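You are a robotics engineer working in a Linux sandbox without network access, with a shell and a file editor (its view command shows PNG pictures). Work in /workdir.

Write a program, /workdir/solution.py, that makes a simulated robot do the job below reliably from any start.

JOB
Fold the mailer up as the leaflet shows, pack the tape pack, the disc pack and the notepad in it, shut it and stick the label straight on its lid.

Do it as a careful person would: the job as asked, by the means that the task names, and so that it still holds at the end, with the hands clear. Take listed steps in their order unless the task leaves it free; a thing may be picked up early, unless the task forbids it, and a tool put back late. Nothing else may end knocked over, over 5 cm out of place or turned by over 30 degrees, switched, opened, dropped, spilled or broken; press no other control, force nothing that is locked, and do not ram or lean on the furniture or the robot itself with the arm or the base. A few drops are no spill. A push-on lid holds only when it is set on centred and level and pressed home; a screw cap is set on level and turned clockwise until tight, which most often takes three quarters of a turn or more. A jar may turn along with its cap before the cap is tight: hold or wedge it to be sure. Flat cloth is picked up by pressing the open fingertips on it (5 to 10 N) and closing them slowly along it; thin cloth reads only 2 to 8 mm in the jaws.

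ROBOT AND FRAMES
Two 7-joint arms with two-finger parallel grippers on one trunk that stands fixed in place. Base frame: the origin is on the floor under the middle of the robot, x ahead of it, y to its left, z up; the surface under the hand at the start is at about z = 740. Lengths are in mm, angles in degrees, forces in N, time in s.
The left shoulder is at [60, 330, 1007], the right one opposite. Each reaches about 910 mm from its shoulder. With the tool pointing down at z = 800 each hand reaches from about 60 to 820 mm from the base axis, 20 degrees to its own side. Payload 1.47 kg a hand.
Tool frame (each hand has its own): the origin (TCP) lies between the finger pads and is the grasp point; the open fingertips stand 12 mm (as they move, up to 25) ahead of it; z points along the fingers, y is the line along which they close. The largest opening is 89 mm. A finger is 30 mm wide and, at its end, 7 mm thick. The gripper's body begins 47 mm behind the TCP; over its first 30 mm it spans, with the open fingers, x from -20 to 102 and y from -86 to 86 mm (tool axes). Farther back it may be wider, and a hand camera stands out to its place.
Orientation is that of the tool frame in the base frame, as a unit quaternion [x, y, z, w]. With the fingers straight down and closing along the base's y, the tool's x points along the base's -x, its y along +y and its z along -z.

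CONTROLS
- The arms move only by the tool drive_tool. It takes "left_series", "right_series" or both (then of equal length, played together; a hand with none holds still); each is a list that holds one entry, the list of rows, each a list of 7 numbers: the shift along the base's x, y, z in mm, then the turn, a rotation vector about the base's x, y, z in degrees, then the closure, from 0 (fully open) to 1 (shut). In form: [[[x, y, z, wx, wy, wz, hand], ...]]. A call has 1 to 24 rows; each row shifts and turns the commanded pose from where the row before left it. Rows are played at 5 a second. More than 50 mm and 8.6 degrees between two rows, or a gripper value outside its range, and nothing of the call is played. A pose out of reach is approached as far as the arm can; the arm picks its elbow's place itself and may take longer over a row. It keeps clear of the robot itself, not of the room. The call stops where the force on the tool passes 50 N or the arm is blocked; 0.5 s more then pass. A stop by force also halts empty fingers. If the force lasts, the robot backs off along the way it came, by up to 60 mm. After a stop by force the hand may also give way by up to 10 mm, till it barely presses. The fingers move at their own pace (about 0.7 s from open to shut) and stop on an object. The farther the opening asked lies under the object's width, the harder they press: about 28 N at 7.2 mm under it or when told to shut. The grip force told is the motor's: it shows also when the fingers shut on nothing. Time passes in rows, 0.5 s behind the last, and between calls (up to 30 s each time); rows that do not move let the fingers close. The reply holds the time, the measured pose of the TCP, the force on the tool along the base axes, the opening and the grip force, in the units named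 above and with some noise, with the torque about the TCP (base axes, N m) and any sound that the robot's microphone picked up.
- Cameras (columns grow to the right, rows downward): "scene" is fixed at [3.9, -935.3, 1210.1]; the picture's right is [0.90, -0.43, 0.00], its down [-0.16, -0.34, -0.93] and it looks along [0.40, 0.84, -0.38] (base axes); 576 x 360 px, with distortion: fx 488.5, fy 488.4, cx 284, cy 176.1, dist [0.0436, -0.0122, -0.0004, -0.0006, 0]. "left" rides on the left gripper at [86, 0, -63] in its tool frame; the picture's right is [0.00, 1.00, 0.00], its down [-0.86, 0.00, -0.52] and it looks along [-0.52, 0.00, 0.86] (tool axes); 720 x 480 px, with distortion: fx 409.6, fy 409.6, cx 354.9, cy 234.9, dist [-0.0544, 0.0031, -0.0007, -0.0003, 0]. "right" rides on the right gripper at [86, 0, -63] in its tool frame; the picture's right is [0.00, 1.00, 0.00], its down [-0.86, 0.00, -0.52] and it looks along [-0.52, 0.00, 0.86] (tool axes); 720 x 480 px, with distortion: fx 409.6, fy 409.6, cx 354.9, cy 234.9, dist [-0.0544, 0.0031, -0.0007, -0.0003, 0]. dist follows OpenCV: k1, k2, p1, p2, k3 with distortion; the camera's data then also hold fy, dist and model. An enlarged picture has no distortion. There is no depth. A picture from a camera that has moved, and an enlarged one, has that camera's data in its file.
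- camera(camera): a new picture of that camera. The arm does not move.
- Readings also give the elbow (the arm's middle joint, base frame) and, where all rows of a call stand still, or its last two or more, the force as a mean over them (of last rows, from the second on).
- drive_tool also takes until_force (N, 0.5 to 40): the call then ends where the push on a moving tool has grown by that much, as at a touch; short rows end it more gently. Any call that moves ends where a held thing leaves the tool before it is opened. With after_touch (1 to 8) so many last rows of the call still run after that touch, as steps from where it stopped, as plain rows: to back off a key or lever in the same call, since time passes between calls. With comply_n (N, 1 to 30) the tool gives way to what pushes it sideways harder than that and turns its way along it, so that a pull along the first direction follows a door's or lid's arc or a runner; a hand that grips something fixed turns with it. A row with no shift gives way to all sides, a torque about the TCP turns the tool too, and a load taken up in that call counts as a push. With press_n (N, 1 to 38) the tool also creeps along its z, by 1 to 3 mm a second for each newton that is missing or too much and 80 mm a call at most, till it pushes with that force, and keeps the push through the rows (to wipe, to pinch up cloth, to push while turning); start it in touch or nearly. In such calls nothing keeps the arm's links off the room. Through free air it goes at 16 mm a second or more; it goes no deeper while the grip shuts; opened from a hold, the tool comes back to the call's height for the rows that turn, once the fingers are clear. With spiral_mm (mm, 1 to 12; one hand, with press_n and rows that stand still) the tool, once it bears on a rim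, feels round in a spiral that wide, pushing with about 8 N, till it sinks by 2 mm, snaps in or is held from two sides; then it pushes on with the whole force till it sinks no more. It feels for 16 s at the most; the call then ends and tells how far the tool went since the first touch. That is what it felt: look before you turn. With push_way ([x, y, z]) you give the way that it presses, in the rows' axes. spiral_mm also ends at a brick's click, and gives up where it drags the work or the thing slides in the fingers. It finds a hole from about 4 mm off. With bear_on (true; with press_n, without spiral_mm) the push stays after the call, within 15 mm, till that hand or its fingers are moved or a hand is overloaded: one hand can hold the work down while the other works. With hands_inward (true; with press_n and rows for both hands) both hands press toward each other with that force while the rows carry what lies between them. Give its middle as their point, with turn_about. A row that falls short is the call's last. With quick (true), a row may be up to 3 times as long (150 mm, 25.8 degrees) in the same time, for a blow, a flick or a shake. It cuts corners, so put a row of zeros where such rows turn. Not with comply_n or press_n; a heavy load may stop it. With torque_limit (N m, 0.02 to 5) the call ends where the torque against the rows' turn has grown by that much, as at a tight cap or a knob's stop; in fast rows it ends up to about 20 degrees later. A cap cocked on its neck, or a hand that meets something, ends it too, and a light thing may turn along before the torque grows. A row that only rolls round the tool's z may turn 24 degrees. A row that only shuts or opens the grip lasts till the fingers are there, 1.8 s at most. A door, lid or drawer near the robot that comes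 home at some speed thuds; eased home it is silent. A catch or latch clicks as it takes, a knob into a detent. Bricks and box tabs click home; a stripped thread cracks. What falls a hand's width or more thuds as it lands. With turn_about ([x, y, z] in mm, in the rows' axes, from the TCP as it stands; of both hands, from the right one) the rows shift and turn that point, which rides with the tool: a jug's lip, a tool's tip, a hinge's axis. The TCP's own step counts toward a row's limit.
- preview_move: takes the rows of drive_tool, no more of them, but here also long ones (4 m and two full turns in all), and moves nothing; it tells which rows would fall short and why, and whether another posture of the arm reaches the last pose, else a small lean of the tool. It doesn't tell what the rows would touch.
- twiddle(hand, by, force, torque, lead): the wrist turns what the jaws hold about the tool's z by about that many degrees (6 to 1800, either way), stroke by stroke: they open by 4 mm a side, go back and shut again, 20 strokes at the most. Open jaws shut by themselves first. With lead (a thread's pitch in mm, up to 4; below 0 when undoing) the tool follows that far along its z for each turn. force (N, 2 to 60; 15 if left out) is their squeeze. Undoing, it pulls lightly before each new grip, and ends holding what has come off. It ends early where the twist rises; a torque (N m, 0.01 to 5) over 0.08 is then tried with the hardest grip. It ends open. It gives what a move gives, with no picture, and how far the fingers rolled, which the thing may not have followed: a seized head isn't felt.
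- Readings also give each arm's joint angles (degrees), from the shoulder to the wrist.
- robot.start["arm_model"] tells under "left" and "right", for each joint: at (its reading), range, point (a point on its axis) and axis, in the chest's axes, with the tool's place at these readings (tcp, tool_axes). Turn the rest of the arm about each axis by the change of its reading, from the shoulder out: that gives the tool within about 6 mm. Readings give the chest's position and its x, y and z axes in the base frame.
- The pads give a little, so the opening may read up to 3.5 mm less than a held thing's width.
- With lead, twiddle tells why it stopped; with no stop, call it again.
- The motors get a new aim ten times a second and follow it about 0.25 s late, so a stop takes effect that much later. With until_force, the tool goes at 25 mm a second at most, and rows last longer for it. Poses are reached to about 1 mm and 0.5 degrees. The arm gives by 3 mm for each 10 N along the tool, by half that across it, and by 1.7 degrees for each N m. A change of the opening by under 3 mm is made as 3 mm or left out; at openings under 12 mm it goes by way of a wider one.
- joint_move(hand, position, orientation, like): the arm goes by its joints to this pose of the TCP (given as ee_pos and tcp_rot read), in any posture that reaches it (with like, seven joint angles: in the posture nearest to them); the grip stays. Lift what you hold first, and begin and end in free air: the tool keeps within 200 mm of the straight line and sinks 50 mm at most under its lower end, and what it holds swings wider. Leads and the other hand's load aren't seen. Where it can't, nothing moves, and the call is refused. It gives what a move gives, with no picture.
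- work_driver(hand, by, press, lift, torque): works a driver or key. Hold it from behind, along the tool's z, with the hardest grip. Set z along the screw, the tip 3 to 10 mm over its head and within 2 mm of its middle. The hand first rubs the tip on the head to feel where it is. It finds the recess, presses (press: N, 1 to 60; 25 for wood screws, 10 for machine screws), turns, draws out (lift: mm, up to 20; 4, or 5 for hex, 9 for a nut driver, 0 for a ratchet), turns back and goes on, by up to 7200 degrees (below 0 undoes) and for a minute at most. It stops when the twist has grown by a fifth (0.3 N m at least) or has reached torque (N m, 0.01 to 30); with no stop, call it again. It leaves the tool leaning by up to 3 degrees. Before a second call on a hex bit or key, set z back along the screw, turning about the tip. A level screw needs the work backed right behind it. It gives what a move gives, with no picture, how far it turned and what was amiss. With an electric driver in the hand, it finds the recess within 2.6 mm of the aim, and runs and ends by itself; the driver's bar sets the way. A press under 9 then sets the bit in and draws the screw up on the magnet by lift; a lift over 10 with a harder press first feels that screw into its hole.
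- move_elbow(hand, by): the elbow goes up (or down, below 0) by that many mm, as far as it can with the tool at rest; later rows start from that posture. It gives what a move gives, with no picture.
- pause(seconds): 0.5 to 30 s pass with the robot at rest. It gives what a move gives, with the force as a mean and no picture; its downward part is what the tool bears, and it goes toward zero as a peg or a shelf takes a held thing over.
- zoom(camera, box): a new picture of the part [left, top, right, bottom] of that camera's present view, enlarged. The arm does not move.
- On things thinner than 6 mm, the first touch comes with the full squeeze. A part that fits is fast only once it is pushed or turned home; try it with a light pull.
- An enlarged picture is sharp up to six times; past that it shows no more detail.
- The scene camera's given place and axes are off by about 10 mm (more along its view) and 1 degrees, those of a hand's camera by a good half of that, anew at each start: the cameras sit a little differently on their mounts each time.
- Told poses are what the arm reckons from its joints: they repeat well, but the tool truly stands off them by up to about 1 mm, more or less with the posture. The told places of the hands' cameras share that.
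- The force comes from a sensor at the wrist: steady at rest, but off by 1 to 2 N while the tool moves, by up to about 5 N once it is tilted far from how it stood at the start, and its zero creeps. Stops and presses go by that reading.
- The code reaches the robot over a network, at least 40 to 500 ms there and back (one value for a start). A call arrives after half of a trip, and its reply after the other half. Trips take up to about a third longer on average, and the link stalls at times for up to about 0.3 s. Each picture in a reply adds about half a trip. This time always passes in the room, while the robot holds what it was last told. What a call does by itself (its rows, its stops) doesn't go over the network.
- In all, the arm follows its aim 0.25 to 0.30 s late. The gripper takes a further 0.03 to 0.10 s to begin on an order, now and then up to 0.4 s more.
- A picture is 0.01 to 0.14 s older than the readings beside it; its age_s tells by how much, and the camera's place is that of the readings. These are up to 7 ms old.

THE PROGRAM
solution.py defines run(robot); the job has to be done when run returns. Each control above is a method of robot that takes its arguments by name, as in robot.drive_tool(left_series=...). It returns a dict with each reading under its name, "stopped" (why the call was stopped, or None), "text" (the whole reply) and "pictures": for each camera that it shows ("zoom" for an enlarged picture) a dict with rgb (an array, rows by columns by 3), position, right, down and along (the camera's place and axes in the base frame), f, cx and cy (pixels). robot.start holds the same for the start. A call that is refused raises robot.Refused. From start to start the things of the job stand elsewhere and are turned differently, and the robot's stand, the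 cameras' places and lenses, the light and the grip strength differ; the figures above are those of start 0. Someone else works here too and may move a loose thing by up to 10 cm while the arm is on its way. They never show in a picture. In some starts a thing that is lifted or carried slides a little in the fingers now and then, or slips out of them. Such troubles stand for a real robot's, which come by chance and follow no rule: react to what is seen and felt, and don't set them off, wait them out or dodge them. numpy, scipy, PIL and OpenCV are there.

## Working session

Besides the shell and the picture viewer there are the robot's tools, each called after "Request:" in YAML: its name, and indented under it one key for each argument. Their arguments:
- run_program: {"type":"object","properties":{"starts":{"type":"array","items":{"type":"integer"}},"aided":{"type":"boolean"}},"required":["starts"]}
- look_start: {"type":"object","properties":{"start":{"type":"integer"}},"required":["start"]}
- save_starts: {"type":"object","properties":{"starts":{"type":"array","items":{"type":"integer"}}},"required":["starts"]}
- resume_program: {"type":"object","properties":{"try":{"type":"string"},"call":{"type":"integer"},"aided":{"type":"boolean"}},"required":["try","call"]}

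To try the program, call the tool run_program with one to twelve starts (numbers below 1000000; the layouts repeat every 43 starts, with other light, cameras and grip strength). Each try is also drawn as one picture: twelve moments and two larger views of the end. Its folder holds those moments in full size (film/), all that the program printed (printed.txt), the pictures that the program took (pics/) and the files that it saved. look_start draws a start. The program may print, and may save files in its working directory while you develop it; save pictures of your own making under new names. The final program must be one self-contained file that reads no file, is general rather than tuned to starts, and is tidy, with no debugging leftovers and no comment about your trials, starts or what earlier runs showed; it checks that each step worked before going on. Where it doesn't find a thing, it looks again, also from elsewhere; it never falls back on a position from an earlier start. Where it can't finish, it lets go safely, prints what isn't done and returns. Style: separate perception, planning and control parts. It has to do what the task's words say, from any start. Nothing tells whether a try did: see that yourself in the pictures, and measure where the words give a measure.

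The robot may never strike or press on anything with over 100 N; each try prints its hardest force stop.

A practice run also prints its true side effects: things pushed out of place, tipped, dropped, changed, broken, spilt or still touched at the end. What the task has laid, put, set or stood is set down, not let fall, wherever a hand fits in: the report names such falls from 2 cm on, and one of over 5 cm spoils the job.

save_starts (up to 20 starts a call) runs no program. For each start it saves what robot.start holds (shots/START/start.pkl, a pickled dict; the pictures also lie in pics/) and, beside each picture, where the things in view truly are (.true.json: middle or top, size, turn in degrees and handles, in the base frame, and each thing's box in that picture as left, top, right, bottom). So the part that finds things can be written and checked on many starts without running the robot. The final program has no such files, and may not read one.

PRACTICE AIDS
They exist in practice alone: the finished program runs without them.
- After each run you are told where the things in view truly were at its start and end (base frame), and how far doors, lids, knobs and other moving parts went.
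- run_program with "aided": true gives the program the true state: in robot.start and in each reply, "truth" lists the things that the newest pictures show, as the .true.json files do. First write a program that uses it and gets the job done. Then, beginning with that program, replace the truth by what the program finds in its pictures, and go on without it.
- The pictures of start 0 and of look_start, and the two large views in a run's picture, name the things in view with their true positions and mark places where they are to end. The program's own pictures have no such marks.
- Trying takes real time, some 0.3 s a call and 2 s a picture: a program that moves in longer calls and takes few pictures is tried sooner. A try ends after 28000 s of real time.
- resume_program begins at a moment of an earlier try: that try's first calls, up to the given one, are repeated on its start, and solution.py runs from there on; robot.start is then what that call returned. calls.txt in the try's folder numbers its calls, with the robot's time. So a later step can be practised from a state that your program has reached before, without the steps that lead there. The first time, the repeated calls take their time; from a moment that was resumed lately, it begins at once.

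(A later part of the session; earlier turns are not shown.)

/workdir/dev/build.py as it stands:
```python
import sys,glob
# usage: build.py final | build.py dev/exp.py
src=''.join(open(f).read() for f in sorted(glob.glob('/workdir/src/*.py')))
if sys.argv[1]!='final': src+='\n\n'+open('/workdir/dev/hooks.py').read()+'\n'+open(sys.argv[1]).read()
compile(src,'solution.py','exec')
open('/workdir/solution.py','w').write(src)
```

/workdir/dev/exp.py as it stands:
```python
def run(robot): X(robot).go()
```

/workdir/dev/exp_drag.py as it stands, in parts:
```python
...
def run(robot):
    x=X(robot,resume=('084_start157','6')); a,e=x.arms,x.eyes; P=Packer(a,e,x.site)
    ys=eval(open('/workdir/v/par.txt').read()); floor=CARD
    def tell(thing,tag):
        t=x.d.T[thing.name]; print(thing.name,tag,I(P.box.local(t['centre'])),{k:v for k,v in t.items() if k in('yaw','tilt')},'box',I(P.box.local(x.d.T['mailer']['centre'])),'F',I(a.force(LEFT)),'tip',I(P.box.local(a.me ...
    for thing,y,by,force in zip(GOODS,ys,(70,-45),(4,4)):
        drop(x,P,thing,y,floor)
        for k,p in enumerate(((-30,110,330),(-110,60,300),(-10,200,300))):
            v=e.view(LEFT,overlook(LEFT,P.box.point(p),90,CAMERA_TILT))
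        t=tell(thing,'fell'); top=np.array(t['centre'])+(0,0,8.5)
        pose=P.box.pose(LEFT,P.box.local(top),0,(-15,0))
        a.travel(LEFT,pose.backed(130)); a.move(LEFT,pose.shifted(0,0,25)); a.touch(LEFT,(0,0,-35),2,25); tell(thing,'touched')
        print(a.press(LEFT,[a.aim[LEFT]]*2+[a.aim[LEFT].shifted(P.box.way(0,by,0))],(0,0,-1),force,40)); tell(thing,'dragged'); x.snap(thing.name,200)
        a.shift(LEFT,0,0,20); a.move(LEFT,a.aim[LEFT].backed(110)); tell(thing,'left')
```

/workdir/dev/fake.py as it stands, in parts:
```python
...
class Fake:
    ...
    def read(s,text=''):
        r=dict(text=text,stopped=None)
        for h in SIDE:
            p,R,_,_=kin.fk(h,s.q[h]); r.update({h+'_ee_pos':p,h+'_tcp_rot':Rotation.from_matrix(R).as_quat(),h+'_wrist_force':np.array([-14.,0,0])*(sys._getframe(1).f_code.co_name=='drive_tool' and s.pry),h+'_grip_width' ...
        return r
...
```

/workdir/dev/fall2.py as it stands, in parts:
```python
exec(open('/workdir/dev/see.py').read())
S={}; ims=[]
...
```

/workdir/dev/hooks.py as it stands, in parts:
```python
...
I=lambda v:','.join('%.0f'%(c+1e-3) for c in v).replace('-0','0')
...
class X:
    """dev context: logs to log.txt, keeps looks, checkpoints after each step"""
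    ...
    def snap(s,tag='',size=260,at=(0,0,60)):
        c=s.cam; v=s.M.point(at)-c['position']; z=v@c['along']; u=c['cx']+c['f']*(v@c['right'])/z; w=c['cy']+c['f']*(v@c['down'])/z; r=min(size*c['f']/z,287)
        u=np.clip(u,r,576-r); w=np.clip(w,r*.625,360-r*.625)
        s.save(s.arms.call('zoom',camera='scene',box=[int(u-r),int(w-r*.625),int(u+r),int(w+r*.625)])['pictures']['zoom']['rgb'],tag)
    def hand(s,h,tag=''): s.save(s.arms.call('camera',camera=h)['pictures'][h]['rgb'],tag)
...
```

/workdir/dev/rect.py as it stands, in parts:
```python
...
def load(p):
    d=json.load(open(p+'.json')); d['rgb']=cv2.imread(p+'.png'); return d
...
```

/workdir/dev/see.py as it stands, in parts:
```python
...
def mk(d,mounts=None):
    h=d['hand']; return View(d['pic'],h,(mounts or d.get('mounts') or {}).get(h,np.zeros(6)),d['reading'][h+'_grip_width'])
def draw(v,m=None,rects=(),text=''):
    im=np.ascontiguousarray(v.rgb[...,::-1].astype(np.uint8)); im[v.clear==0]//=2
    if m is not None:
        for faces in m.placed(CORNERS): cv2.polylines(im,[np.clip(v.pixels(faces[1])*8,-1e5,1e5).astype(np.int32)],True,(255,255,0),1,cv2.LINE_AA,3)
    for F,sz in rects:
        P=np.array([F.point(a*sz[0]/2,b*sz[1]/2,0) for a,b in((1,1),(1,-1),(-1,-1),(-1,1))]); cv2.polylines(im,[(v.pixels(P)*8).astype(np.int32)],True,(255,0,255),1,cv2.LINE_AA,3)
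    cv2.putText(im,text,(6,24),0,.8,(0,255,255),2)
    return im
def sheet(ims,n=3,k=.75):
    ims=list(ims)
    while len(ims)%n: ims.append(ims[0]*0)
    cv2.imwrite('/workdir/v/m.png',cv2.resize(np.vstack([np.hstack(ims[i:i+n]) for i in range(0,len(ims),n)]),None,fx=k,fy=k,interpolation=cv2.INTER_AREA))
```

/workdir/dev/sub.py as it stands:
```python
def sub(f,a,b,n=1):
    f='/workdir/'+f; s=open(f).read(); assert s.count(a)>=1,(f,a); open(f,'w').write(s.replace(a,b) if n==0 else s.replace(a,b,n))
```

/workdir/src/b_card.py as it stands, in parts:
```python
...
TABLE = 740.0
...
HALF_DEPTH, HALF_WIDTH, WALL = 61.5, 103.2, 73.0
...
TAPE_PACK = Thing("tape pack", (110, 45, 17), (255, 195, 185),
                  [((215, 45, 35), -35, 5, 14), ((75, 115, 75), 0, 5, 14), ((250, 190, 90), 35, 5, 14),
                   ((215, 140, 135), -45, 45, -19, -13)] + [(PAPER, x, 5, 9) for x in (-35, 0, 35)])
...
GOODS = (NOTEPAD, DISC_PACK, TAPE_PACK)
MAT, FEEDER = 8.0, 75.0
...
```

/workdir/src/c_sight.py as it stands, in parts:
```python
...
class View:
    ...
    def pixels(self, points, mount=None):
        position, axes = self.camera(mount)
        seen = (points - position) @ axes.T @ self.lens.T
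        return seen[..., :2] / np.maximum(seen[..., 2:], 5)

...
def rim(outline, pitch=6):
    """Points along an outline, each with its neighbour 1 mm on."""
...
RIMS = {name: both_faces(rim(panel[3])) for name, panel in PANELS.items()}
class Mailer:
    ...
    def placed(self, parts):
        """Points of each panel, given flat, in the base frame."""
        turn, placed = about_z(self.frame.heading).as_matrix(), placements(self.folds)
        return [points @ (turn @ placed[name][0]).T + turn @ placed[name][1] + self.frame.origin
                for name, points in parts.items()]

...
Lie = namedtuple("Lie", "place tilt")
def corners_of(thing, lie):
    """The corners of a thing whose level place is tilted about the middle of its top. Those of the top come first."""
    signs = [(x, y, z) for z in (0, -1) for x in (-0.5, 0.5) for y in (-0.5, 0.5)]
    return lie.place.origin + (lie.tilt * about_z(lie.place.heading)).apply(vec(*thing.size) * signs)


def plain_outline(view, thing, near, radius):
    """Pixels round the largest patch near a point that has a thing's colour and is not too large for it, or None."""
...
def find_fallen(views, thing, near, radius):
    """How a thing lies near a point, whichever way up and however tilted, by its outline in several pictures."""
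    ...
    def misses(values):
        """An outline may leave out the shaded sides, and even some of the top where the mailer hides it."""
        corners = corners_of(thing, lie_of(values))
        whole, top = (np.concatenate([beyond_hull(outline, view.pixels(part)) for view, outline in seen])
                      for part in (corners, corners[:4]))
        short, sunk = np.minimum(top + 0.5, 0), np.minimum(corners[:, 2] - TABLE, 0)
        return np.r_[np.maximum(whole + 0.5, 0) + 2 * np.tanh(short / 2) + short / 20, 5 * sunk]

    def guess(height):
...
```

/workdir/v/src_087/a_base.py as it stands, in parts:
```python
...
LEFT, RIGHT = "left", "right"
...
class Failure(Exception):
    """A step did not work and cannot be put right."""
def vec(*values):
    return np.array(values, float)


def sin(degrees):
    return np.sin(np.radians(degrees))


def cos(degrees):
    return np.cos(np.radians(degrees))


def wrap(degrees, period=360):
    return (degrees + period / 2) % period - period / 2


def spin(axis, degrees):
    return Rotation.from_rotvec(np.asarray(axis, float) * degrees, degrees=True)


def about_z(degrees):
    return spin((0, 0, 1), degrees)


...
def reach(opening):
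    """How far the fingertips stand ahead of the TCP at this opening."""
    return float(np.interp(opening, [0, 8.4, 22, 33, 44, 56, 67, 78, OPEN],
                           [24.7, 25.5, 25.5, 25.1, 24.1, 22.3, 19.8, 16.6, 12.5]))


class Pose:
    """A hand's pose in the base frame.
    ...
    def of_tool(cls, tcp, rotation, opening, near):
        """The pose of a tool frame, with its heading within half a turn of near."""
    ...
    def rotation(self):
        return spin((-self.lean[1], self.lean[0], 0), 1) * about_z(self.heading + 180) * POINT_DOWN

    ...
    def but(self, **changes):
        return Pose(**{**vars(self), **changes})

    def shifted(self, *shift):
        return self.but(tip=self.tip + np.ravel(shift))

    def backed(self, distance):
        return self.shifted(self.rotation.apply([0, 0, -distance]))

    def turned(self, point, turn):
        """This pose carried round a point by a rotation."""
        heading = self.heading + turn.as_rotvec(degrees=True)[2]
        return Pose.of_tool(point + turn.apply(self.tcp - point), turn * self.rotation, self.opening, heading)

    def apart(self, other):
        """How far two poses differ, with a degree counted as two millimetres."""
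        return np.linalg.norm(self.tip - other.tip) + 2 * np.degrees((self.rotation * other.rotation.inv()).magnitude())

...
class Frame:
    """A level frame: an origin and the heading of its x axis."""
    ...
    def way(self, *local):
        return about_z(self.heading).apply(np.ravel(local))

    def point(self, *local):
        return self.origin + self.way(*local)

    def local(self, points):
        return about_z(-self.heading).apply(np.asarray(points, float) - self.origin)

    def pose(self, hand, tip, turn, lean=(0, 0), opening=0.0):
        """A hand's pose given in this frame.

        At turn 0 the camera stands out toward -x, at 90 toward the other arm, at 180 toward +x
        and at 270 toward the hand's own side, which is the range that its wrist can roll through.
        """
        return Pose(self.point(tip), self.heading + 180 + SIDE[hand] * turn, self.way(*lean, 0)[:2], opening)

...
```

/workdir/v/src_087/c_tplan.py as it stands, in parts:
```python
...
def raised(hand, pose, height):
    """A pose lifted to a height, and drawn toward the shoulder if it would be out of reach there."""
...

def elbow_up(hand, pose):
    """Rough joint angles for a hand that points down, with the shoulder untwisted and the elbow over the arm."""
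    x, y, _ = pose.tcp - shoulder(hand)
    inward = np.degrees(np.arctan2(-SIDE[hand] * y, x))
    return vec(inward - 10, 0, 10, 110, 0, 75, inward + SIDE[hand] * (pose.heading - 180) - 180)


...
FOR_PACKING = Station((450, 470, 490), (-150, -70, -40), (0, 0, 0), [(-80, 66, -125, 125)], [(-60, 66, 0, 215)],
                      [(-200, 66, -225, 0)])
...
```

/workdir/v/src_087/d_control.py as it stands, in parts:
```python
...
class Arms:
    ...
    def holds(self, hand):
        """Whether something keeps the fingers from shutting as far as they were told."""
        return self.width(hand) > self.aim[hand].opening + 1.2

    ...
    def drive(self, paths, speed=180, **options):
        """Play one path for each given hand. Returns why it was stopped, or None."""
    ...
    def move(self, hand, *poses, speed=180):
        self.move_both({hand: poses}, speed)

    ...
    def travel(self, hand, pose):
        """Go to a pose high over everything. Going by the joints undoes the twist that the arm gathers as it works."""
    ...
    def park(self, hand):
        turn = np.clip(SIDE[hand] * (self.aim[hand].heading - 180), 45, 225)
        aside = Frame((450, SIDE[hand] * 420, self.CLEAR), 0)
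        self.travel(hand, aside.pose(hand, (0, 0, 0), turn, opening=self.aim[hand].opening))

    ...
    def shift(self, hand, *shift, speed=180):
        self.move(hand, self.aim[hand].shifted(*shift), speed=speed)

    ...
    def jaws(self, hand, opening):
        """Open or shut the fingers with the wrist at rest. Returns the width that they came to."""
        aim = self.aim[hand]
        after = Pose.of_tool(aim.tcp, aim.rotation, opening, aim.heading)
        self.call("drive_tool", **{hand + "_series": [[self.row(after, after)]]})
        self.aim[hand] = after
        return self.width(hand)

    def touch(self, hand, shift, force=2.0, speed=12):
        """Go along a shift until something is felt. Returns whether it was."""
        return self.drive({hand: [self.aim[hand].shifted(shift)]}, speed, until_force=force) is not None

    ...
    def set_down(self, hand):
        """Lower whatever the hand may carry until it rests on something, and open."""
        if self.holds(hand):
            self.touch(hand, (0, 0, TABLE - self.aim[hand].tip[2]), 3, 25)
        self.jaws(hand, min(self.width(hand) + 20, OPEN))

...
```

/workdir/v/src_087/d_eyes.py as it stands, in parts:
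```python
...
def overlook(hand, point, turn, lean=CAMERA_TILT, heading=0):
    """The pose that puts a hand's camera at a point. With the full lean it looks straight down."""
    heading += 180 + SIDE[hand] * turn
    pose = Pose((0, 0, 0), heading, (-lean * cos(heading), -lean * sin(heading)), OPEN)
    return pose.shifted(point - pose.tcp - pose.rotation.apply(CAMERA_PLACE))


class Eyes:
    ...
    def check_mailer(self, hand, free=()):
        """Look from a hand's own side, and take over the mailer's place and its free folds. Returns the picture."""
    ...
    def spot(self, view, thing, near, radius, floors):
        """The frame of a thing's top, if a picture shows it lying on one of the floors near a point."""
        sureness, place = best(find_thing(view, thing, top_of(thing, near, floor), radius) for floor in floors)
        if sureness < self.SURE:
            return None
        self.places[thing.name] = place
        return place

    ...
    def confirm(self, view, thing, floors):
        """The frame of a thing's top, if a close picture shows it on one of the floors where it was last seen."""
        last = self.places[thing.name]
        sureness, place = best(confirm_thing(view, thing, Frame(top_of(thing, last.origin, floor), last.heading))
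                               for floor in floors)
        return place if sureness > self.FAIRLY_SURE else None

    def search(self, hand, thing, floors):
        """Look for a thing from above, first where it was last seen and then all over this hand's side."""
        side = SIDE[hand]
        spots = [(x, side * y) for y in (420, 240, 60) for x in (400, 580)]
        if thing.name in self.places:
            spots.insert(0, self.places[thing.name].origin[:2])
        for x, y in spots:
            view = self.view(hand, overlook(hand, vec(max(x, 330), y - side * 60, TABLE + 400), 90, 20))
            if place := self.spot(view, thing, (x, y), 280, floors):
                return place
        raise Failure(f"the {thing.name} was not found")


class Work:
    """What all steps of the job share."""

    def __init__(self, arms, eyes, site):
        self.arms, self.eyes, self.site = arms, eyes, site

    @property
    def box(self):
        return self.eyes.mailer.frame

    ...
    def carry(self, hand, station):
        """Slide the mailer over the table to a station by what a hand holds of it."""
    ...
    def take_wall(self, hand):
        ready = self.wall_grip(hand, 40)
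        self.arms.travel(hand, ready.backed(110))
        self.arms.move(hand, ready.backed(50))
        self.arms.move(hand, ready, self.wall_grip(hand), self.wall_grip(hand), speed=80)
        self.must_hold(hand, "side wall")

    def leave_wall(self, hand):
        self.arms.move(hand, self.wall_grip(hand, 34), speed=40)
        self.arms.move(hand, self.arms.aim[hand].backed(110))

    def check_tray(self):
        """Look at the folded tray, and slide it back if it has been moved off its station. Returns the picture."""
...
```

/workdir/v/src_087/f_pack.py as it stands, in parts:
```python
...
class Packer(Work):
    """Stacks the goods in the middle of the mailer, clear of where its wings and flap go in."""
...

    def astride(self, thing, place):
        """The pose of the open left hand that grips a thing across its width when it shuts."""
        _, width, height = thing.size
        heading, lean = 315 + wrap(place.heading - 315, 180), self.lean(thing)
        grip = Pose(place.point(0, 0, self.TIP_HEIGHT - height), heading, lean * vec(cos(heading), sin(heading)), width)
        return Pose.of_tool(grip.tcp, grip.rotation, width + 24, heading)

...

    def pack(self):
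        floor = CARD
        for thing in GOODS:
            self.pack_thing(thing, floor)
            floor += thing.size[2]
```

View /workdir/v/m.png

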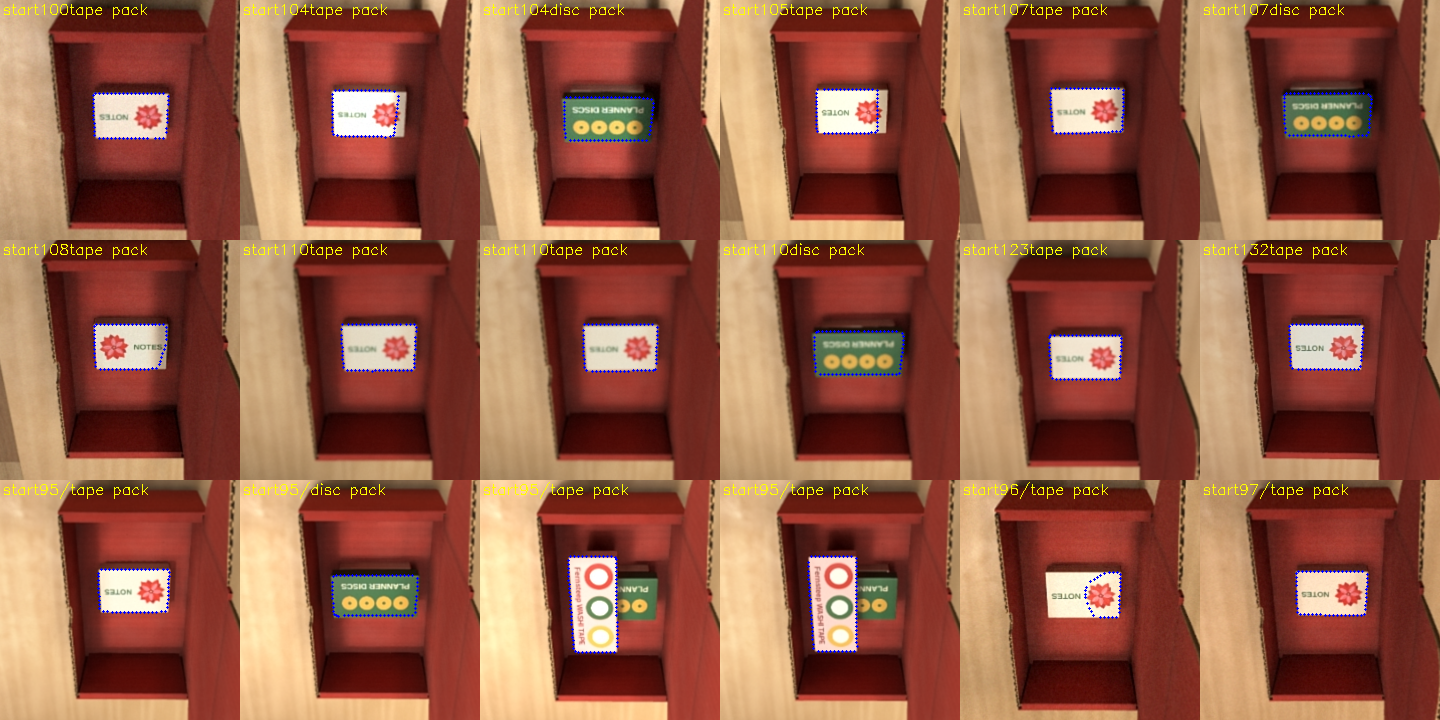

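```bash
cd /workdir; cat > v/e.py <<'E'
exec(open('dev/sub.py').read())
sub('src/c_tplan.py','''def elbow_up(hand, pose):''','''def is_free(pose, mailer):
    """Whether a hand can come to a pose along its fingers without meeting any of the mailer's edges."""
    half = pose.opening / 2
    x, y, z = pose.rotation.inv().apply(np.concatenate(mailer.placed(RIMS), 1)[0, :, 0] - pose.tcp).T
    fingers, knuckles = (-19, 19, half + 16, reach(pose.opening) - 3), (-24, 24, half + 22, -12)
    links, body = (-30, 30, 0.8 * half + 55, -26), (-63, 115, 56, -43)
    return not any(((x > least) & (x < most) & (abs(y) < side) & (z < front)).any()
                   for least, most, side, front in (fingers, knuckles, links, body))


def elbow_up(hand, pose):''')
sub('src/d_eyes.py','''        raise Failure(f"the {thing.name} was not found")
''','''        raise Failure(f"the {thing.name} was not found")

    def find_lost(self, hand, thing, floors):
        """How a thing has come to lie that left a hand at its last known place."""
        near = self.places[thing.name].origin
        views = [self.view(hand, overlook(hand, vec(max(near[0], 420) + x, near[1] + y, TABLE + 410), 90))
                 for x, y in ((-30, 10), (-100, -60), (0, 110))]
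        return find_fallen(views, thing, near, 170) or Lie(self.search(hand, thing, floors), Rotation.identity())
''')
s=open('src/f_pack.py').read()
s=s[:s.index('    def astride(')]+'''    def astride(self, thing, place, heading=None):
        """The pose of the open left hand that grips a thing across its width when it shuts."""
        _, width, height = thing.size
        heading, lean = heading or 315 + wrap(place.heading - 315, 180), self.lean(thing)
        grip = Pose(place.point(0, 0, self.TIP_HEIGHT - height), heading, lean * vec(cos(heading), sin(heading)), width)
        return Pose.of_tool(grip.tcp, grip.rotation, width + 24, heading)

    def free_grip(self, thing, lie):
        """The like for a thing that has fallen, or None if it lies too steep or the mailer is in the way."""
        for heading in 315 + wrap(lie.place.heading - 315, 180) + vec(0, -180, 180):
            wide = self.astride(thing, lie.place, heading).turned(lie.place.origin, lie.tilt)
            upright = np.linalg.norm(wide.lean) < 58 and abs(wide.rotation.apply([0, 1, 0])[2]) < 0.35
            if 140 < heading < 450 and upright and is_free(wide, self.eyes.mailer):
                return wide
        return None

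    def grab(self, thing, wide):
        """Shut the left hand on a thing and lift it a little. Returns whether it came along."""
        arms, width = self.arms, thing.size[1]
        arms.move(LEFT, wide.backed(20), speed=70)
        if arms.touch(LEFT, wide.tip - arms.aim[LEFT].tip, 4, 25) and arms.aim[LEFT].apart(wide) > 6:
            return False
        if abs(arms.jaws(LEFT, width - self.SQUEEZE) - width) > 3.5 or not arms.holds(LEFT):
            return False
        arms.shift(LEFT, 0, 0, 30, speed=70)
        return arms.holds(LEFT)

    def pick(self, thing):
        """Returns whether the thing is in the left hand. It may be moved at any time, so the hand keeps looking."""
        arms, eyes = self.arms, self.eyes
        place = eyes.places.get(thing.name) or eyes.search(LEFT, thing, self.FLOORS)
        view = eyes.view(LEFT, self.astride(thing, place).backed(170))
        place = eyes.spot(view, thing, place.origin, 130, self.FLOORS) or eyes.search(LEFT, thing, self.FLOORS)
        wide = self.astride(thing, place)
        arms.move(LEFT, raised(LEFT, wide, TABLE + 130), wide.shifted(0, 0, 35))
        place = eyes.confirm(eyes.view(LEFT), thing, self.FLOORS)
        return bool(place) and self.grab(thing, self.astride(thing, place))

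    def make_room(self):
        """Slide the tray away from something that has fallen against it."""
        x, y, _ = self.box.origin
        if y < FOR_PACKING.y[0] - 30:
            raise Failure("a thing has fallen where it cannot be gripped")
        self.arms.park(LEFT)
        self.take_wall(RIGHT)
        self.carry(RIGHT, FOR_PACKING._replace(x=(x,) * 3, y=(y - 65,) * 3))
        self.leave_wall(RIGHT)
        self.arms.park(RIGHT)

    def pick_fallen(self, thing, lie):
        """Returns whether a thing that has fallen is in the left hand again, and clear of the tray."""
        arms = self.arms
        self.eyes.places[thing.name] = lie.place
        wide = self.free_grip(thing, lie)
        if not wide:
            self.make_room()
            return False
        arms.travel(LEFT, wide.backed(120))
        if not self.grab(thing, wide):
            return False
        over = raised(LEFT, arms.aim[LEFT], TABLE + 125)
        arms.drive({LEFT: [over, over.but(tip=self.box.point(-50, 280, 125))]}, 150)
        return True

    def put(self, thing, floor):
        """Returns whether the thing was still in the hand when it was set down."""
        arms, width = self.arms, thing.size[1]
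        seat, above = (pose.but(opening=width - self.SQUEEZE) for pose in self.seat(thing, floor))
        outside, beside = above.but(tip=self.box.point(-50, 280, 90)), above.shifted(self.box.way(0, 200, 0))
        for leg, speed in (([raised(LEFT, arms.aim[LEFT], TABLE + 90), outside], 150), ([beside, above], 200),
                           ([seat.shifted(0, 0, 16)], 80)):
            if not arms.holds(LEFT) or arms.drive({LEFT: leg}, speed):
                return False
        if not arms.holds(LEFT):
            return False
        arms.touch(LEFT, (0, 0, -19 - floor), 2.5)
        arms.jaws(LEFT, width + 10)
        arms.move(LEFT, arms.aim[LEFT].shifted(0, 0, 16), above.but(opening=width + 10), speed=90)
        arms.move(LEFT, above.but(tip=self.box.point(-45, 100, 115), opening=width + 10))
        return True

    def is_in_tray(self, thing, lie):
        return (abs(self.box.local(corners_of(thing, lie))) < (HALF_DEPTH + 3, HALF_WIDTH - 4, WALL - 2)).all()

    def pack_thing(self, thing, floor):
        arms, eyes, lie = self.arms, self.eyes, None
        for _ in range(6):
            picked = self.pick_fallen(thing, lie) if lie else self.pick(thing)
            laid = picked and self.put(thing, floor)
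            if picked:
                eyes.places[thing.name] = Frame(arms.aim[LEFT].tip, 0)
            if laid and eyes.spot(self.check_tray(), thing, self.box.origin, 40, (floor,)):
                return
            arms.set_down(LEFT)
            if arms.aim[LEFT].tip[2] < TABLE + 150:
                arms.move(LEFT, arms.aim[LEFT].backed(60))
            if picked or lie:
                eyes.check_mailer(LEFT, ("lid",))
                lie = eyes.find_lost(LEFT, thing, (floor, *self.FLOORS, MAT + thing.size[2]))
                if self.is_in_tray(thing, lie):
                    return
        raise Failure(f"the {thing.name} could not be packed")

'''+s[s.index('    def pack(self)'):]
open('src/f_pack.py','w').write(s)
E
python3 v/e.py; cat > dev/exp_drop.py <<'E'
def run(robot):
    x=X(robot,resume=('084_start157','6')); a,e=x.arms,x.eyes; P=Packer(a,e,x.site)
    ys=dict(zip([g.name for g in GOODS],eval(open('/workdir/v/par.txt').read()))); put=P.put; lost=e.find_lost; grip=P.free_grip
    def dropping(thing,floor):
        if not ys[thing.name]: return put(thing,floor)
        y=ys[thing.name].pop(0); w=thing.size[1]
        seat,above=(p.but(opening=w-4) for p in P.seat(thing,floor))
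        a.move(LEFT,raised(LEFT,a.aim[LEFT],TABLE+90),above.but(tip=P.box.point(-50,280,90)),speed=150)
        y-=40; at=lambda y,o=0:above.shifted(P.box.way(0,y,0)).but(opening=w-4+o)
        a.drive({LEFT:[at(200),at(y+80),at(y+40),at(y,14),at(max(y-40,-10),14)]},200); return False
    def found(h,thing,f):
        lie=lost(h,thing,f); t=x.d.T[thing.name]; x.hand(LEFT,thing.name)
        print(x.d.n,thing.name,'true',I(P.box.local(t['centre'])),t['yaw'],t['tilt'],'seen',I(P.box.local(corners_of(thing,lie).mean(0))),'%.0f'%lie.place.heading,I(lie.tilt.as_rotvec(degrees=True)),'box',I(P.box.origin),'in',P.is_in_tray(thing,lie)); return lie
    def gripped(thing,lie):
        g=grip(thing,lie); print(' grip',g and (round(g.heading),I(g.lean))); return g
    P.put,e.find_lost,P.free_grip=dropping,found,gripped
    try: P.pack(); x.hand(LEFT,'end')
    except Failure as f: print('FAILED',x.d.n,f); x.snap('fail',200)
    for g in GOODS: t=x.d.T[g.name]; print(g.name,I(P.box.local(t['centre'])),t['yaw'],t['tilt'])
E
echo "([110],[92],[125,100])" > v/par.txt; python3 dev/build.py dev/exp_drop.py; awk 'length>120' src/*.py
```

```text
(no output)
```

Request:
resume_program:
  try: "084_start157"
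  call: 216
  aided: true

```text
start 157: the program ran to its end; ended at 839 s after 241 calls; force stops 0; side effects: gift discs was dropped, not set down; tape pack was let fall 4 cm into its place; disc pack was let fall 6 cm into its place; picture: runs/088_start157/film.png
truly, at the start (base frame, mm): mailer middle [394.0, -74.0, 741.0], turned -119.0 degrees; tape pack middle [323.0, 288.0, 756.0], turned -87.0 degrees; mailer inside top [398.0, -76.0, 743.0], turned -119.0 degrees; disc pack middle [423.0, 289.0, 756.0], turned -94.0 degrees; notepad middle [523.0, 289.0, 756.0], turned -85.0 degrees; label middle [345.0, -400.0, 815.0], turned -110.0 degrees; mailer back wall middle [480.0, -122.0, 741.0], turned to -0.0 degrees (shut 90.0, open 0.0); mailer right back ear middle [417.0, -233.0, 741.0], turned to 0.0 degrees (shut 90.0, open 0.0); mailer lid middle [565.0, -168.0, 741.0], turned to -0.0 degrees (shut 90.0, open 0.0); mailer right outer wall middle [327.0, -197.0, 741.0], turned to 0.0 degrees (shut 90.0, open 0.0); mailer right lid wing middle [507.0, -273.0, 741.0], turned to 0.0 degrees (shut 90.0, open 0.0); mailer left back ear middle [541.0, -9.0, 741.0], turned to 0.0 degrees (shut 90.0, open 0.0); mailer right wall top middle [308.0, -232.0, 741.0], turned to 0.0 degrees (shut 90.0, open 0.0); mailer front wall middle [309.0, -27.0, 741.0], turned to 0.0 degrees (shut 90.0, open 0.0); mailer left outer wall middle [462.0, 48.0, 741.0], turned to 0.0 degrees (shut 90.0, open 0.0); mailer left lid wing middle [622.0, -64.0, 741.0], turned to 0.0 degrees (shut 90.0, open 0.0)
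truly, at the end (base frame, mm): mailer middle [473.0, -199.0, 741.0], turned -90.0 degrees; tape pack middle [444.0, -193.0, 768.0], turned 92.0 degrees; mailer inside top [477.0, -199.0, 743.0], turned -90.0 degrees; disc pack middle [470.0, -128.0, 768.0], turned -179.0 degrees; notepad middle [477.0, -200.0, 751.0], turned 180.0 degrees; label middle [345.0, -400.0, 815.0], turned -110.0 degrees; mailer left lid wing middle [535.0, -80.0, 875.0], turned to 1.3 degrees (shut 90.0, open 0.0); mailer tuck flap middle [536.0, -199.0, 967.0], turned to -0.0 degrees (shut 90.0, open 0.0); mailer right lid wing middle [535.0, -319.0, 875.0], turned to -0.8 degrees (shut 90.0, open 0.0); mailer left wall top middle [473.0, -99.0, 815.0], turned to 88.0 degrees (shut 90.0, open 0.0); mailer lid middle [535.0, -199.0, 874.0], turned to -0.4 degrees (shut 90.0, open 0.0); mailer left outer wall middle [473.0, -96.0, 778.0], turned to 89.6 degrees (shut 90.0, open 0.0); mailer right wall top middle [473.0, -299.0, 815.0], turned to 89.5 degrees (shut 90.0, open 0.0); label feeder middle [380.0, -412.0, 777.0], turned -110.0 degrees; mailer right outer wall middle [473.0, -303.0, 778.0], turned to 89.6 degrees (shut 90.0, open 0.0); mailer right front ear middle [439.0, -299.0, 777.0], turned to 89.5 degrees (shut 90.0, open 0.0)
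truly, parts that move: mailer back wall turns from 90 (shut) to 0 (open) degrees: -0 at the start, -0 to 89.8 on the way, 89.8 at the end; mailer right back ear turns from 90 (shut) to 0 (open) degrees: 0 at the start, 0 to 89.6 on the way, 89.6 at the end; mailer lid turns from 90 (shut) to 0 (open) degrees: -0 at the start, -0.4 to -0 on the way, -0.4 at the end; mailer right outer wall turns from 90 (shut) to 0 (open) degrees: 0 at the start, 0 to 89.8 on the way, 89.6 at the end; mailer right lid wing turns from 90 (shut) to 0 (open) degrees: 0 at the start, -0.8 to 0 on the way, -0.8 at the end; mailer left back ear turns from 90 (shut) to 0 (open) degrees: 0 at the start, 0 to 0 on the way, 0 at the end; mailer right wall top turns from 90 (shut) to 0 (open) degrees: 0 at the start, 0 to 91.5 on the way, 89.5 at the end; mailer front wall turns from 90 (shut) to 0 (open) degrees: 0 at the start, 0 to 89.5 on the way, 89.5 at the end
245 notepad true -49,283,88 -179.0 0 seen -6,153,11 1 -6,0,0 box 470,-74,740 in False
 grip None
271 notepad true -48,348,88 -179.0 0 seen -6,219,13 1 9,1,0 box 469,-140,740 in False
 grip (180, '-9,-9')
316 notepad true 5,-1,11 -180.0 180 seen 4,0,9 0 0,0,0 box 472,-70,740 in True
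346 disc pack true -1,70,28 -179.0 90 seen -1,68,26 2 82,2,0 box 472,-70,740 in True
376 tape pack true -37,209,8 94.0 180 seen -38,208,9 94 0,2,0 box 472,-70,740 in False
 grip None
402 tape pack true -38,273,8 94.0 180 seen -40,273,14 95 -13,164,0 box 472,-135,740 in False
 grip None
428 tape pack true -38,338,8 94.0 180 seen -40,338,9 94 0,2,0 box 472,-200,740 in False
 grip (274, '2,0')
456 tape pack true -27,7,28 92.0 180 seen -27,7,39 91 4,-26,0 box 471,-200,740 in True
notepad 6,0,11 180.0 180
disc pack -1,72,28 -179.0 90
tape pack -27,7,28 92.0 180
```

```bash
cd /workdir; ls runs/088*/ | grep look_ | tr '\n' ' '; cat > dev/fall.py <<'E'
exec(open('/workdir/dev/see.py').read())
ims=[]; fs=[]
for r in sys.argv[1].split(','): fs+=sorted(glob.glob(f'runs/{r}*/look_*found*.pkl')+glob.glob(f'runs/{r}*/look_*pack_thing*.pkl'))
fs=[f for f in fs if 'found' in f] if any('found' in f for f in fs) else fs
names=sys.argv[2]
for k in range(0,len(fs),3):
    ds=[pickle.load(open(f,'rb')) for f in fs[k:k+3]]; vs=[mk(d) for d in ds]; thing=GOODS['ndt'.index(names[k//3])]
    near=vs[0].told[0]+(30,-10,0); T=ds[-1]['T'][thing.name]; t0=time.time(); lie=find_fallen(vs,thing,near,170)
    print(thing.name,T['centre'],T['yaw'],T['tilt'],lie and (corners_of(thing,lie).mean(0),round(lie.place.heading,1),lie.tilt.as_rotvec(degrees=True)),round(time.time()-t0,1))
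    for v in vs:
        im=draw(v); o=plain_outline(v,thing,near,170)
        if o is not None:
            for p in o: im[int(p[1]),int(p[0])]=(255,0,0)
        if lie:
            for p in v.pixels(corners_of(thing,lie)): cv2.circle(im,tuple(map(int,p)),2,(0,255,255),-1)
        c=(o.mean(0) if o is not None else np.array([360,240])).astype(int); c=np.clip(c,(90,80),(630,400)); ims.append(im[c[1]-80:c[1]+80,c[0]-90:c[0]+90])
sheet(ims,6,1.4)
E
python3 dev/fall.py 088 nnndtttt
```

```text
look_219_pick.pkl look_221_pick.pkl look_233_pack_thing.pkl look_236_found.pkl look_240_found.pkl look_244_found.pkl look_259_pack_thing.pkl look_262_found.pkl look_266_found.pkl look_270_found.pkl look_290_check_tray.pkl look_301_check_tray.pkl look_304_pack_thing.pkl look_307_found.pkl look_311_found.pkl look_315_found.pkl look_320_pick.pkl look_322_pick.pkl look_334_pack_thing.pkl look_337_found.pkl look_341_found.pkl look_345_found.pkl look_350_pick.pkl look_352_pick.pkl look_364_pack_thing.pkl look_367_found.pkl look_371_found.pkl look_375_found.pkl look_390_pack_thing.pkl look_393_found.pkl look_397_found.pkl look_401_found.pkl look_416_pack_thing.pkl look_419_found.pkl look_423_found.pkl look_427_found.pkl look_444_pack_thing.pkl look_447_found.pkl look_451_found.pkl look_455_found.pkl notepad [418.0, 208.0, 828.0] -179.0 0 (array([462.2,  78.9, 750.9]), 1.0, array([-5.7, -0.1,  0. ])) 0.4
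notepad [418.0, 208.0, 828.0] -179.0 0 (array([461.7,  79.5, 752.9]), 0.8, array([9.3, 0.7, 0. ])) 0.4
notepad [477.0, -71.0, 751.0] -180.0 180 (array([476.1, -70.7, 749.2]), 0.2, array([0. , 0.5, 0. ])) 0.4
disc pack [470.0, 0.0, 768.0] -179.0 90 (array([469.9,  -2.8, 766.1]), 1.8, array([82.4,  2. ,  0. ])) 0.5
tape pack [432.0, 138.0, 748.0] 94.0 180 (array([430.5, 136.7, 749. ]), 94.1, array([-0.1,  1.3,  0. ])) 0.3
tape pack [432.0, 138.0, 748.0] 94.0 180 (array([430.7, 137.6, 754.1]), 94.6, array([-13.1, 164.4,  -0. ])) 0.4
tape pack [432.0, 138.0, 748.0] 94.0 180 (array([430.7, 137.8, 749.3]), 94.3, array([-0.2,  2.4,  0. ])) 0.3
tape pack [444.0, -193.0, 768.0] 92.0 180 (array([ 444.4, -193. ,  779.1]), 91.2, array([  3.8, -26.3,   0. ])) 0.4
```

View /workdir/v/m.png

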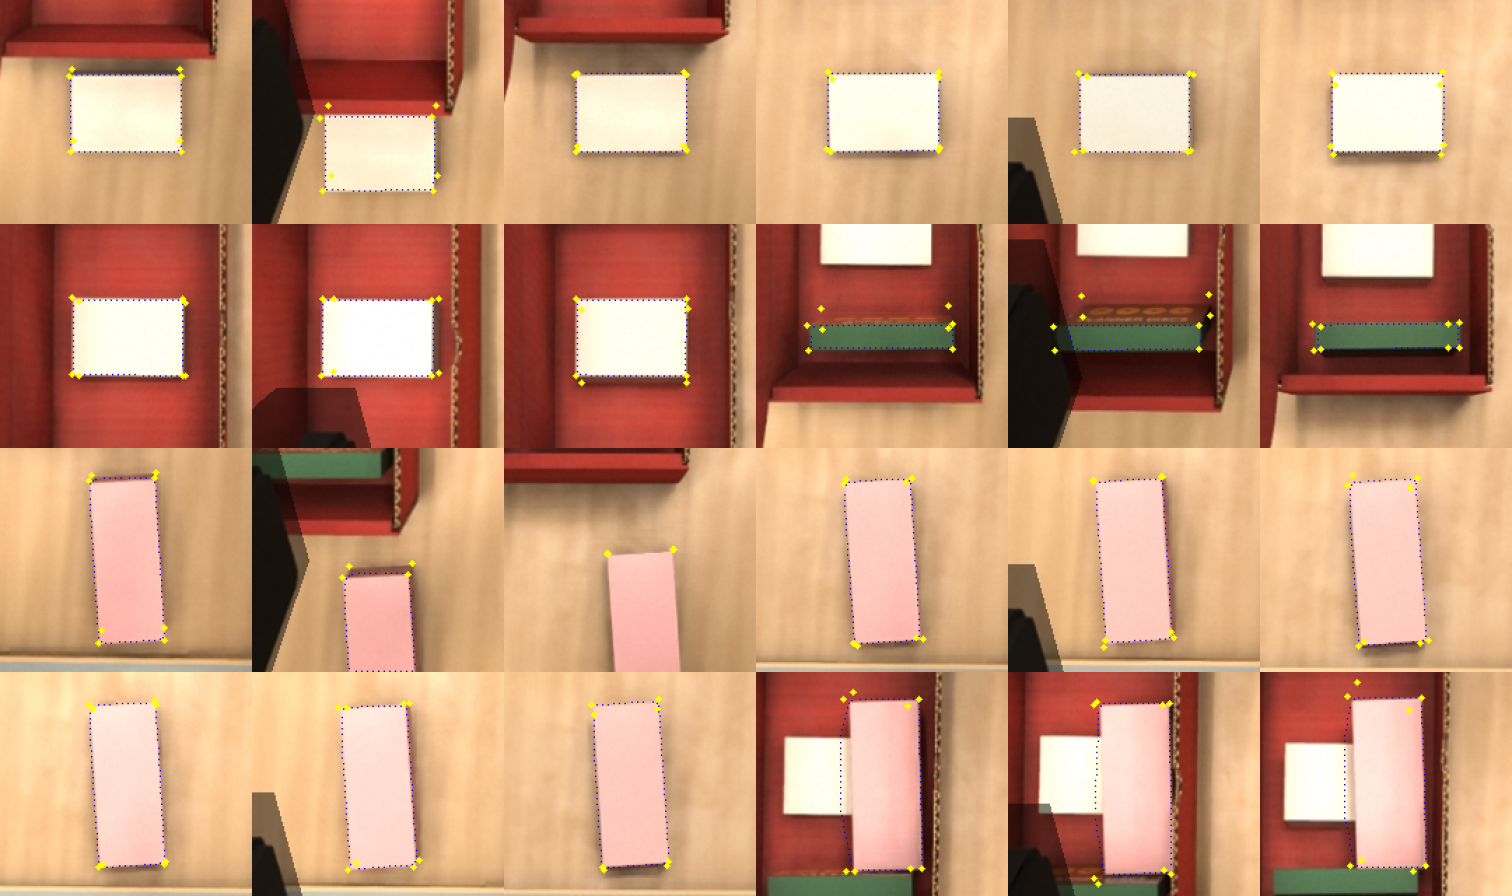

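```bash
cd /workdir; cat > v/e.py <<'E'
exec(open('dev/sub.py').read())
sub('src/c_sight.py','''        return np.r_[np.maximum(whole + 0.5, 0) + 2 * np.tanh(short / 2) + short / 20, 5 * sunk]
''','''        return np.r_[np.maximum(whole + 0.5, 0) + 2 * np.tanh(short / 2) + short / 20, 5 * sunk, values[4:] / 1.5]
''')
sub('src/f_pack.py','''            upright = np.linalg.norm(wide.lean) < 58 and abs(wide.rotation.apply([0, 1, 0])[2]) < 0.35
            if 140 < heading < 450 and upright and is_free(wide, self.eyes.mailer):''','''            upright = np.linalg.norm(wide.lean) < 58 and abs(wide.rotation.apply([0, 1, 0])[2]) < 0.35
            if upright and abs(elbow_up(LEFT, wide)[6]) < 165 and is_free(wide, self.eyes.mailer):''')
E
python3 v/e.py; python3 dev/fall.py 088 nnndtttt | cut -c1-200; python3 - <<'E'
import pickle
s=pickle.load(open('/workdir/shots/0/start.pkl','rb')); print(s['arm_model']['left']['range'])
E
cat > dev/fall3.py <<'E'
exec(open('/workdir/dev/see.py').read())
# synthetic tilted poses drawn into real views
ds=[pickle.load(open(f,'rb')) for f in sorted(glob.glob('runs/088*/look_*found*.pkl'))[18:21]]; vs=[mk(d) for d in ds]
rng=np.random.default_rng(0); global_outline={}
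def plain_outline(view,thing,near,radius): return global_outline[id(view)]
for k in range(16):
    thing=GOODS[k%3]; h=rng.uniform(0,180); ax=rng.choice([0,90]); t=rng.choice([15,25,36,50,65])*rng.choice([-1,1])
    tilt=spin(about_z(h+ax).apply((1,0,0)),t); lie=Lie(Frame((430,130,800),h),tilt); c=corners_of(thing,lie); lie.place.origin[2]-=c[:,2].min()-740; c=corners_of(thing,lie)
    for v in vs: global_outline[id(v)]=rim(cv2.convexHull((v.pixels(c[:4] if k%2 else c)+rng.normal(0,.4,(4 if k%2 else 8,2))).astype(np.float32))[:,0],4)[:,0]
    f=find_fallen(vs,thing,lie.place.origin,170)
    print(thing.name,ax,t,f and (corners_of(thing,f).mean(0)-c.mean(0),round(wrap(f.place.heading-h,180),1),round(np.degrees((f.tilt*tilt.inv()).magnitude()),1)))
E
python3 dev/fall3.py
```

```text
notepad [418.0, 208.0, 828.0] -179.0 0 (array([462.2,  78.9, 750.6]), 1.0, array([-4.8, -0. ,  0. ])) 0.4
notepad [418.0, 208.0, 828.0] -179.0 0 (array([461.7,  79.4, 752.4]), 0.9, array([8. , 0.7, 0. ])) 0.3
notepad [477.0, -71.0, 751.0] -180.0 180 (array([476.1, -70.7, 749.2]), 0.2, array([0. , 0.3, 0. ])) 0.3
disc pack [470.0, 0.0, 768.0] -179.0 90 (array([469.1,   7.6, 767.8]), 2.0, array([-71.9,  -0.9,   0. ])) 0.4
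tape pack [432.0, 138.0, 748.0] 94.0 180 (array([430.6, 136.8, 748.8]), 94.1, array([-0.1,  0.8,  0. ])) 0.3
tape pack [432.0, 138.0, 748.0] 94.0 180 (array([430.9, 137.8, 749.2]), 94.4, array([-0.2,  2. ,  0. ])) 0.3
tape pack [432.0, 138.0, 748.0] 94.0 180 (array([430.8, 137.8, 749.1]), 94.3, array([-0.1,  1.8,  0. ])) 0.3
tape pack [444.0, -193.0, 768.0] 92.0 180 (array([ 444.4, -193. ,  778.4]), 91.4, array([  3.1, -25.2,   0. ])) 0.4
[[-175.0, 175.0], [-116.0, 118.0], [-175.0, 175.0], [-3.0, 181.0], [-175.0, 175.0], [-95.0, 178.0], [-175.0, 175.0]]
notepad 90 -25 (array([-0.3,  0.3,  0.6]), -0.1, np.float64(2.3))
disc pack 0 50 (array([ 0.1, -0.1,  0.9]), 0.2, np.float64(0.8))
tape pack 90 -50 (array([-0.2,  0.1,  1.8]), 0.4, np.float64(1.6))
notepad 0 50 (array([0.6, 0.3, 0.7]), -0.0, np.float64(1.2))
disc pack 0 -65 (array([ 0.1, -0.2,  0.3]), -0.2, np.float64(2.3))
tape pack 0 36 (array([ 0.3, -0.2,  0.9]), 0.4, np.float64(0.6))
notepad 0 -36 (array([ 0.1, -0.1,  1.2]), -0.0, np.float64(2.9))
disc pack 0 -65 (array([-0.2, -0.2,  0.7]), -0.3, np.float64(0.2))
tape pack 90 36 (array([-0.1,  0.1,  1.8]), -1.3, np.float64(4.7))
notepad 0 15 (array([-0. , -0.5,  1.2]), 0.2, np.float64(1.1))
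disc pack 90 -50 (array([-0.2,  0.3,  1.7]), 0.0, np.float64(1.0))
tape pack 90 15 (array([-0.3,  0.6,  2. ]), -0.4, np.float64(3.2))
notepad 0 15 (array([-0.2,  0.1,  1.5]), 0.1, np.float64(2.3))
disc pack 90 -50 (array([-0.4,  0.2,  1.5]), -0.4, np.float64(0.5))
tape pack 0 25 (array([-0.3,  0.2,  1.4]), -0.2, np.float64(8.1))
notepad 0 15 (array([0.4, 0.2, 2.2]), 0.3, np.float64(0.5))
```

```bash
cd /workdir; echo "([90],[125],[85,70])" > v/par.txt; python3 dev/build.py dev/exp_drop.py
```

```text
(no output)
```

Request:
resume_program:
  try: "084_start157"
  call: 216
  aided: true

```text
start 157: the program ran to its end; ended at 823 s after 219 calls; force stops 0; side effects: gift notepad was dropped, not set down; tape pack was let fall 3 cm into its place; notepad was let fall 8 cm into its place; picture: runs/089_start157/film.png
truly, at the start (base frame, mm): mailer middle [394.0, -74.0, 741.0], turned -119.0 degrees; tape pack middle [323.0, 288.0, 756.0], turned -87.0 degrees; mailer inside top [398.0, -76.0, 743.0], turned -119.0 degrees; disc pack middle [423.0, 289.0, 756.0], turned -94.0 degrees; notepad middle [523.0, 289.0, 756.0], turned -85.0 degrees; label middle [345.0, -400.0, 815.0], turned -110.0 degrees; mailer back wall middle [480.0, -122.0, 741.0], turned to -0.0 degrees (shut 90.0, open 0.0); mailer right back ear middle [417.0, -233.0, 741.0], turned to 0.0 degrees (shut 90.0, open 0.0); mailer lid middle [565.0, -168.0, 741.0], turned to -0.0 degrees (shut 90.0, open 0.0); mailer right outer wall middle [327.0, -197.0, 741.0], turned to 0.0 degrees (shut 90.0, open 0.0); mailer right lid wing middle [507.0, -273.0, 741.0], turned to 0.0 degrees (shut 90.0, open 0.0); mailer left back ear middle [541.0, -9.0, 741.0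], turned to 0.0 degrees (shut 90.0, open 0.0); mailer right wall top middle [308.0, -232.0, 741.0], turned to 0.0 degrees (shut 90.0, open 0.0); mailer front wall middle [309.0, -27.0, 741.0], turned to 0.0 degrees (shut 90.0, open 0.0); mailer left outer wall middle [462.0, 48.0, 741.0], turned to 0.0 degrees (shut 90.0, open 0.0); mailer left lid wing middle [622.0, -64.0, 741.0], turned to 0.0 degrees (shut 90.0, open 0.0)
truly, at the end (base frame, mm): mailer middle [472.0, -134.0, 741.0], turned -90.0 degrees; tape pack middle [435.0, -64.0, 803.0], turned -88.0 degrees; disc pack middle [475.0, -134.0, 768.0], turned 1.0 degrees; notepad middle [465.0, -109.0, 751.0], turned 179.0 degrees; label middle [345.0, -400.0, 815.0], turned -110.0 degrees; mailer left lid wing middle [534.0, -15.0, 875.0], turned to 1.3 degrees (shut 90.0, open 0.0); mailer tuck flap middle [535.0, -134.0, 967.0], turned to -0.0 degrees (shut 90.0, open 0.0); mailer lid middle [534.0, -134.0, 874.0], turned to -0.3 degrees (shut 90.0, open 0.0); mailer right lid wing middle [534.0, -253.0, 875.0], turned to -0.8 degrees (shut 90.0, open 0.0); mailer left wall top middle [473.0, -34.0, 815.0], turned to 88.1 degrees (shut 90.0, open 0.0); label feeder middle [380.0, -412.0, 777.0], turned -110.0 degrees; mailer left outer wall middle [473.0, -30.0, 778.0], turned to 89.6 degrees (shut 90.0, open 0.0); mailer right wall top middle [472.0, -234.0, 815.0], turned to 90.0 degrees (shut 90.0, open 0.0); mailer left front ear middle [438.0, -34.0, 777.0], turned to 89.5 degrees (shut 90.0, open 0.0); mailer back wall middle [534.0, -134.0, 778.0], turned to 89.8 degrees (shut 90.0, open 0.0); mailer right outer wall middle [472.0, -237.0, 778.0], turned to 89.6 degrees (shut 90.0, open 0.0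)
truly, parts that move: mailer back wall turns from 90 (shut) to 0 (open) degrees: -0 at the start, -0 to 89.8 on the way, 89.8 at the end; mailer right back ear turns from 90 (shut) to 0 (open) degrees: 0 at the start, 0 to 89.6 on the way, 89.5 at the end; mailer lid turns from 90 (shut) to 0 (open) degrees: -0 at the start, -0.3 to -0 on the way, -0.3 at the end; mailer right outer wall turns from 90 (shut) to 0 (open) degrees: 0 at the start, 0 to 89.9 on the way, 89.6 at the end; mailer right lid wing turns from 90 (shut) to 0 (open) degrees: 0 at the start, -0.8 to 0 on the way, -0.8 at the end; mailer left back ear turns from 90 (shut) to 0 (open) degrees: 0 at the start, 0 to 0 on the way, 0 at the end; mailer right wall top turns from 90 (shut) to 0 (open) degrees: 0 at the start, 0 to 91.7 on the way, 90 at the end; mailer front wall turns from 90 (shut) to 0 (open) degrees: 0 at the start, 0 to 89.4 on the way, 89.4 at the end
245 notepad true -48,280,92 -179.0 0 seen -6,25,10 0 0,2,0 box 470,-72,740 in True
275 disc pack true -11,157,8 173.0 180 seen -12,156,8 173 0,0,0 box 470,-73,740 in False
 grip None
301 disc pack true -9,223,8 173.0 180 seen -10,222,8 173 0,0,0 box 469,-138,740 in False
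 grip (353, '10,-1')
347 disc pack true 5,1,28 1.0 180 seen 5,1,23 1 0,0,0 box 470,-70,740 in True
381 tape pack true -36,71,63 -88.0 42 seen -35,78,34 -90 0,0,0 box 470,-70,740 in False
 grip None
FAILED 434 the tape pack was not found
notepad -6,25,11 179.0 180
disc pack 4,0,28 1.0 179
tape pack -36,70,63 -88.0 42
```

```bash
cd /workdir; sed -i 's/^names=sys.argv\[2\]/names=sys.argv[2]; fs=eval("fs[%s]"%(sys.argv[3] if len(sys.argv)>3 else ":"))/' dev/fall.py; ls runs/089*/ | grep found | tr '\n' ' '; python3 - <<'E'
exec(open('/workdir/dev/see.py').read())
ims=[]
fs=sorted(glob.glob('/workdir/runs/089*/look_*found*.pkl'))
for f in fs[12:19]:
    d=pickle.load(open(f,'rb')); v=mk(d); im=draw(v,text=f[-13:]); o=plain_outline(v,TAPE_PACK,np.array([435,-30,800]),170)
    if o is not None:
        for p in o: cv2.circle(im,tuple(map(int,p)),1,(255,0,0),-1)
    ims.append(im[60:400,150:570])
sheet(ims,4,.9)
E
```

```text
look_236_found.pkl look_240_found.pkl look_244_found.pkl look_266_found.pkl look_270_found.pkl look_274_found.pkl look_292_found.pkl look_296_found.pkl look_300_found.pkl look_338_found.pkl look_342_found.pkl look_346_found.pkl look_368_found.pkl look_372_found.pkl look_376_found.pkl look_380_found.pkl look_398_found.pkl look_402_found.pkl look_406_found.pkl look_410_found.pkl look_414_found.pkl look_418_found.pkl look_422_found.pkl look_426_found.pkl look_430_found.pkl look_434_found.pkl 
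```

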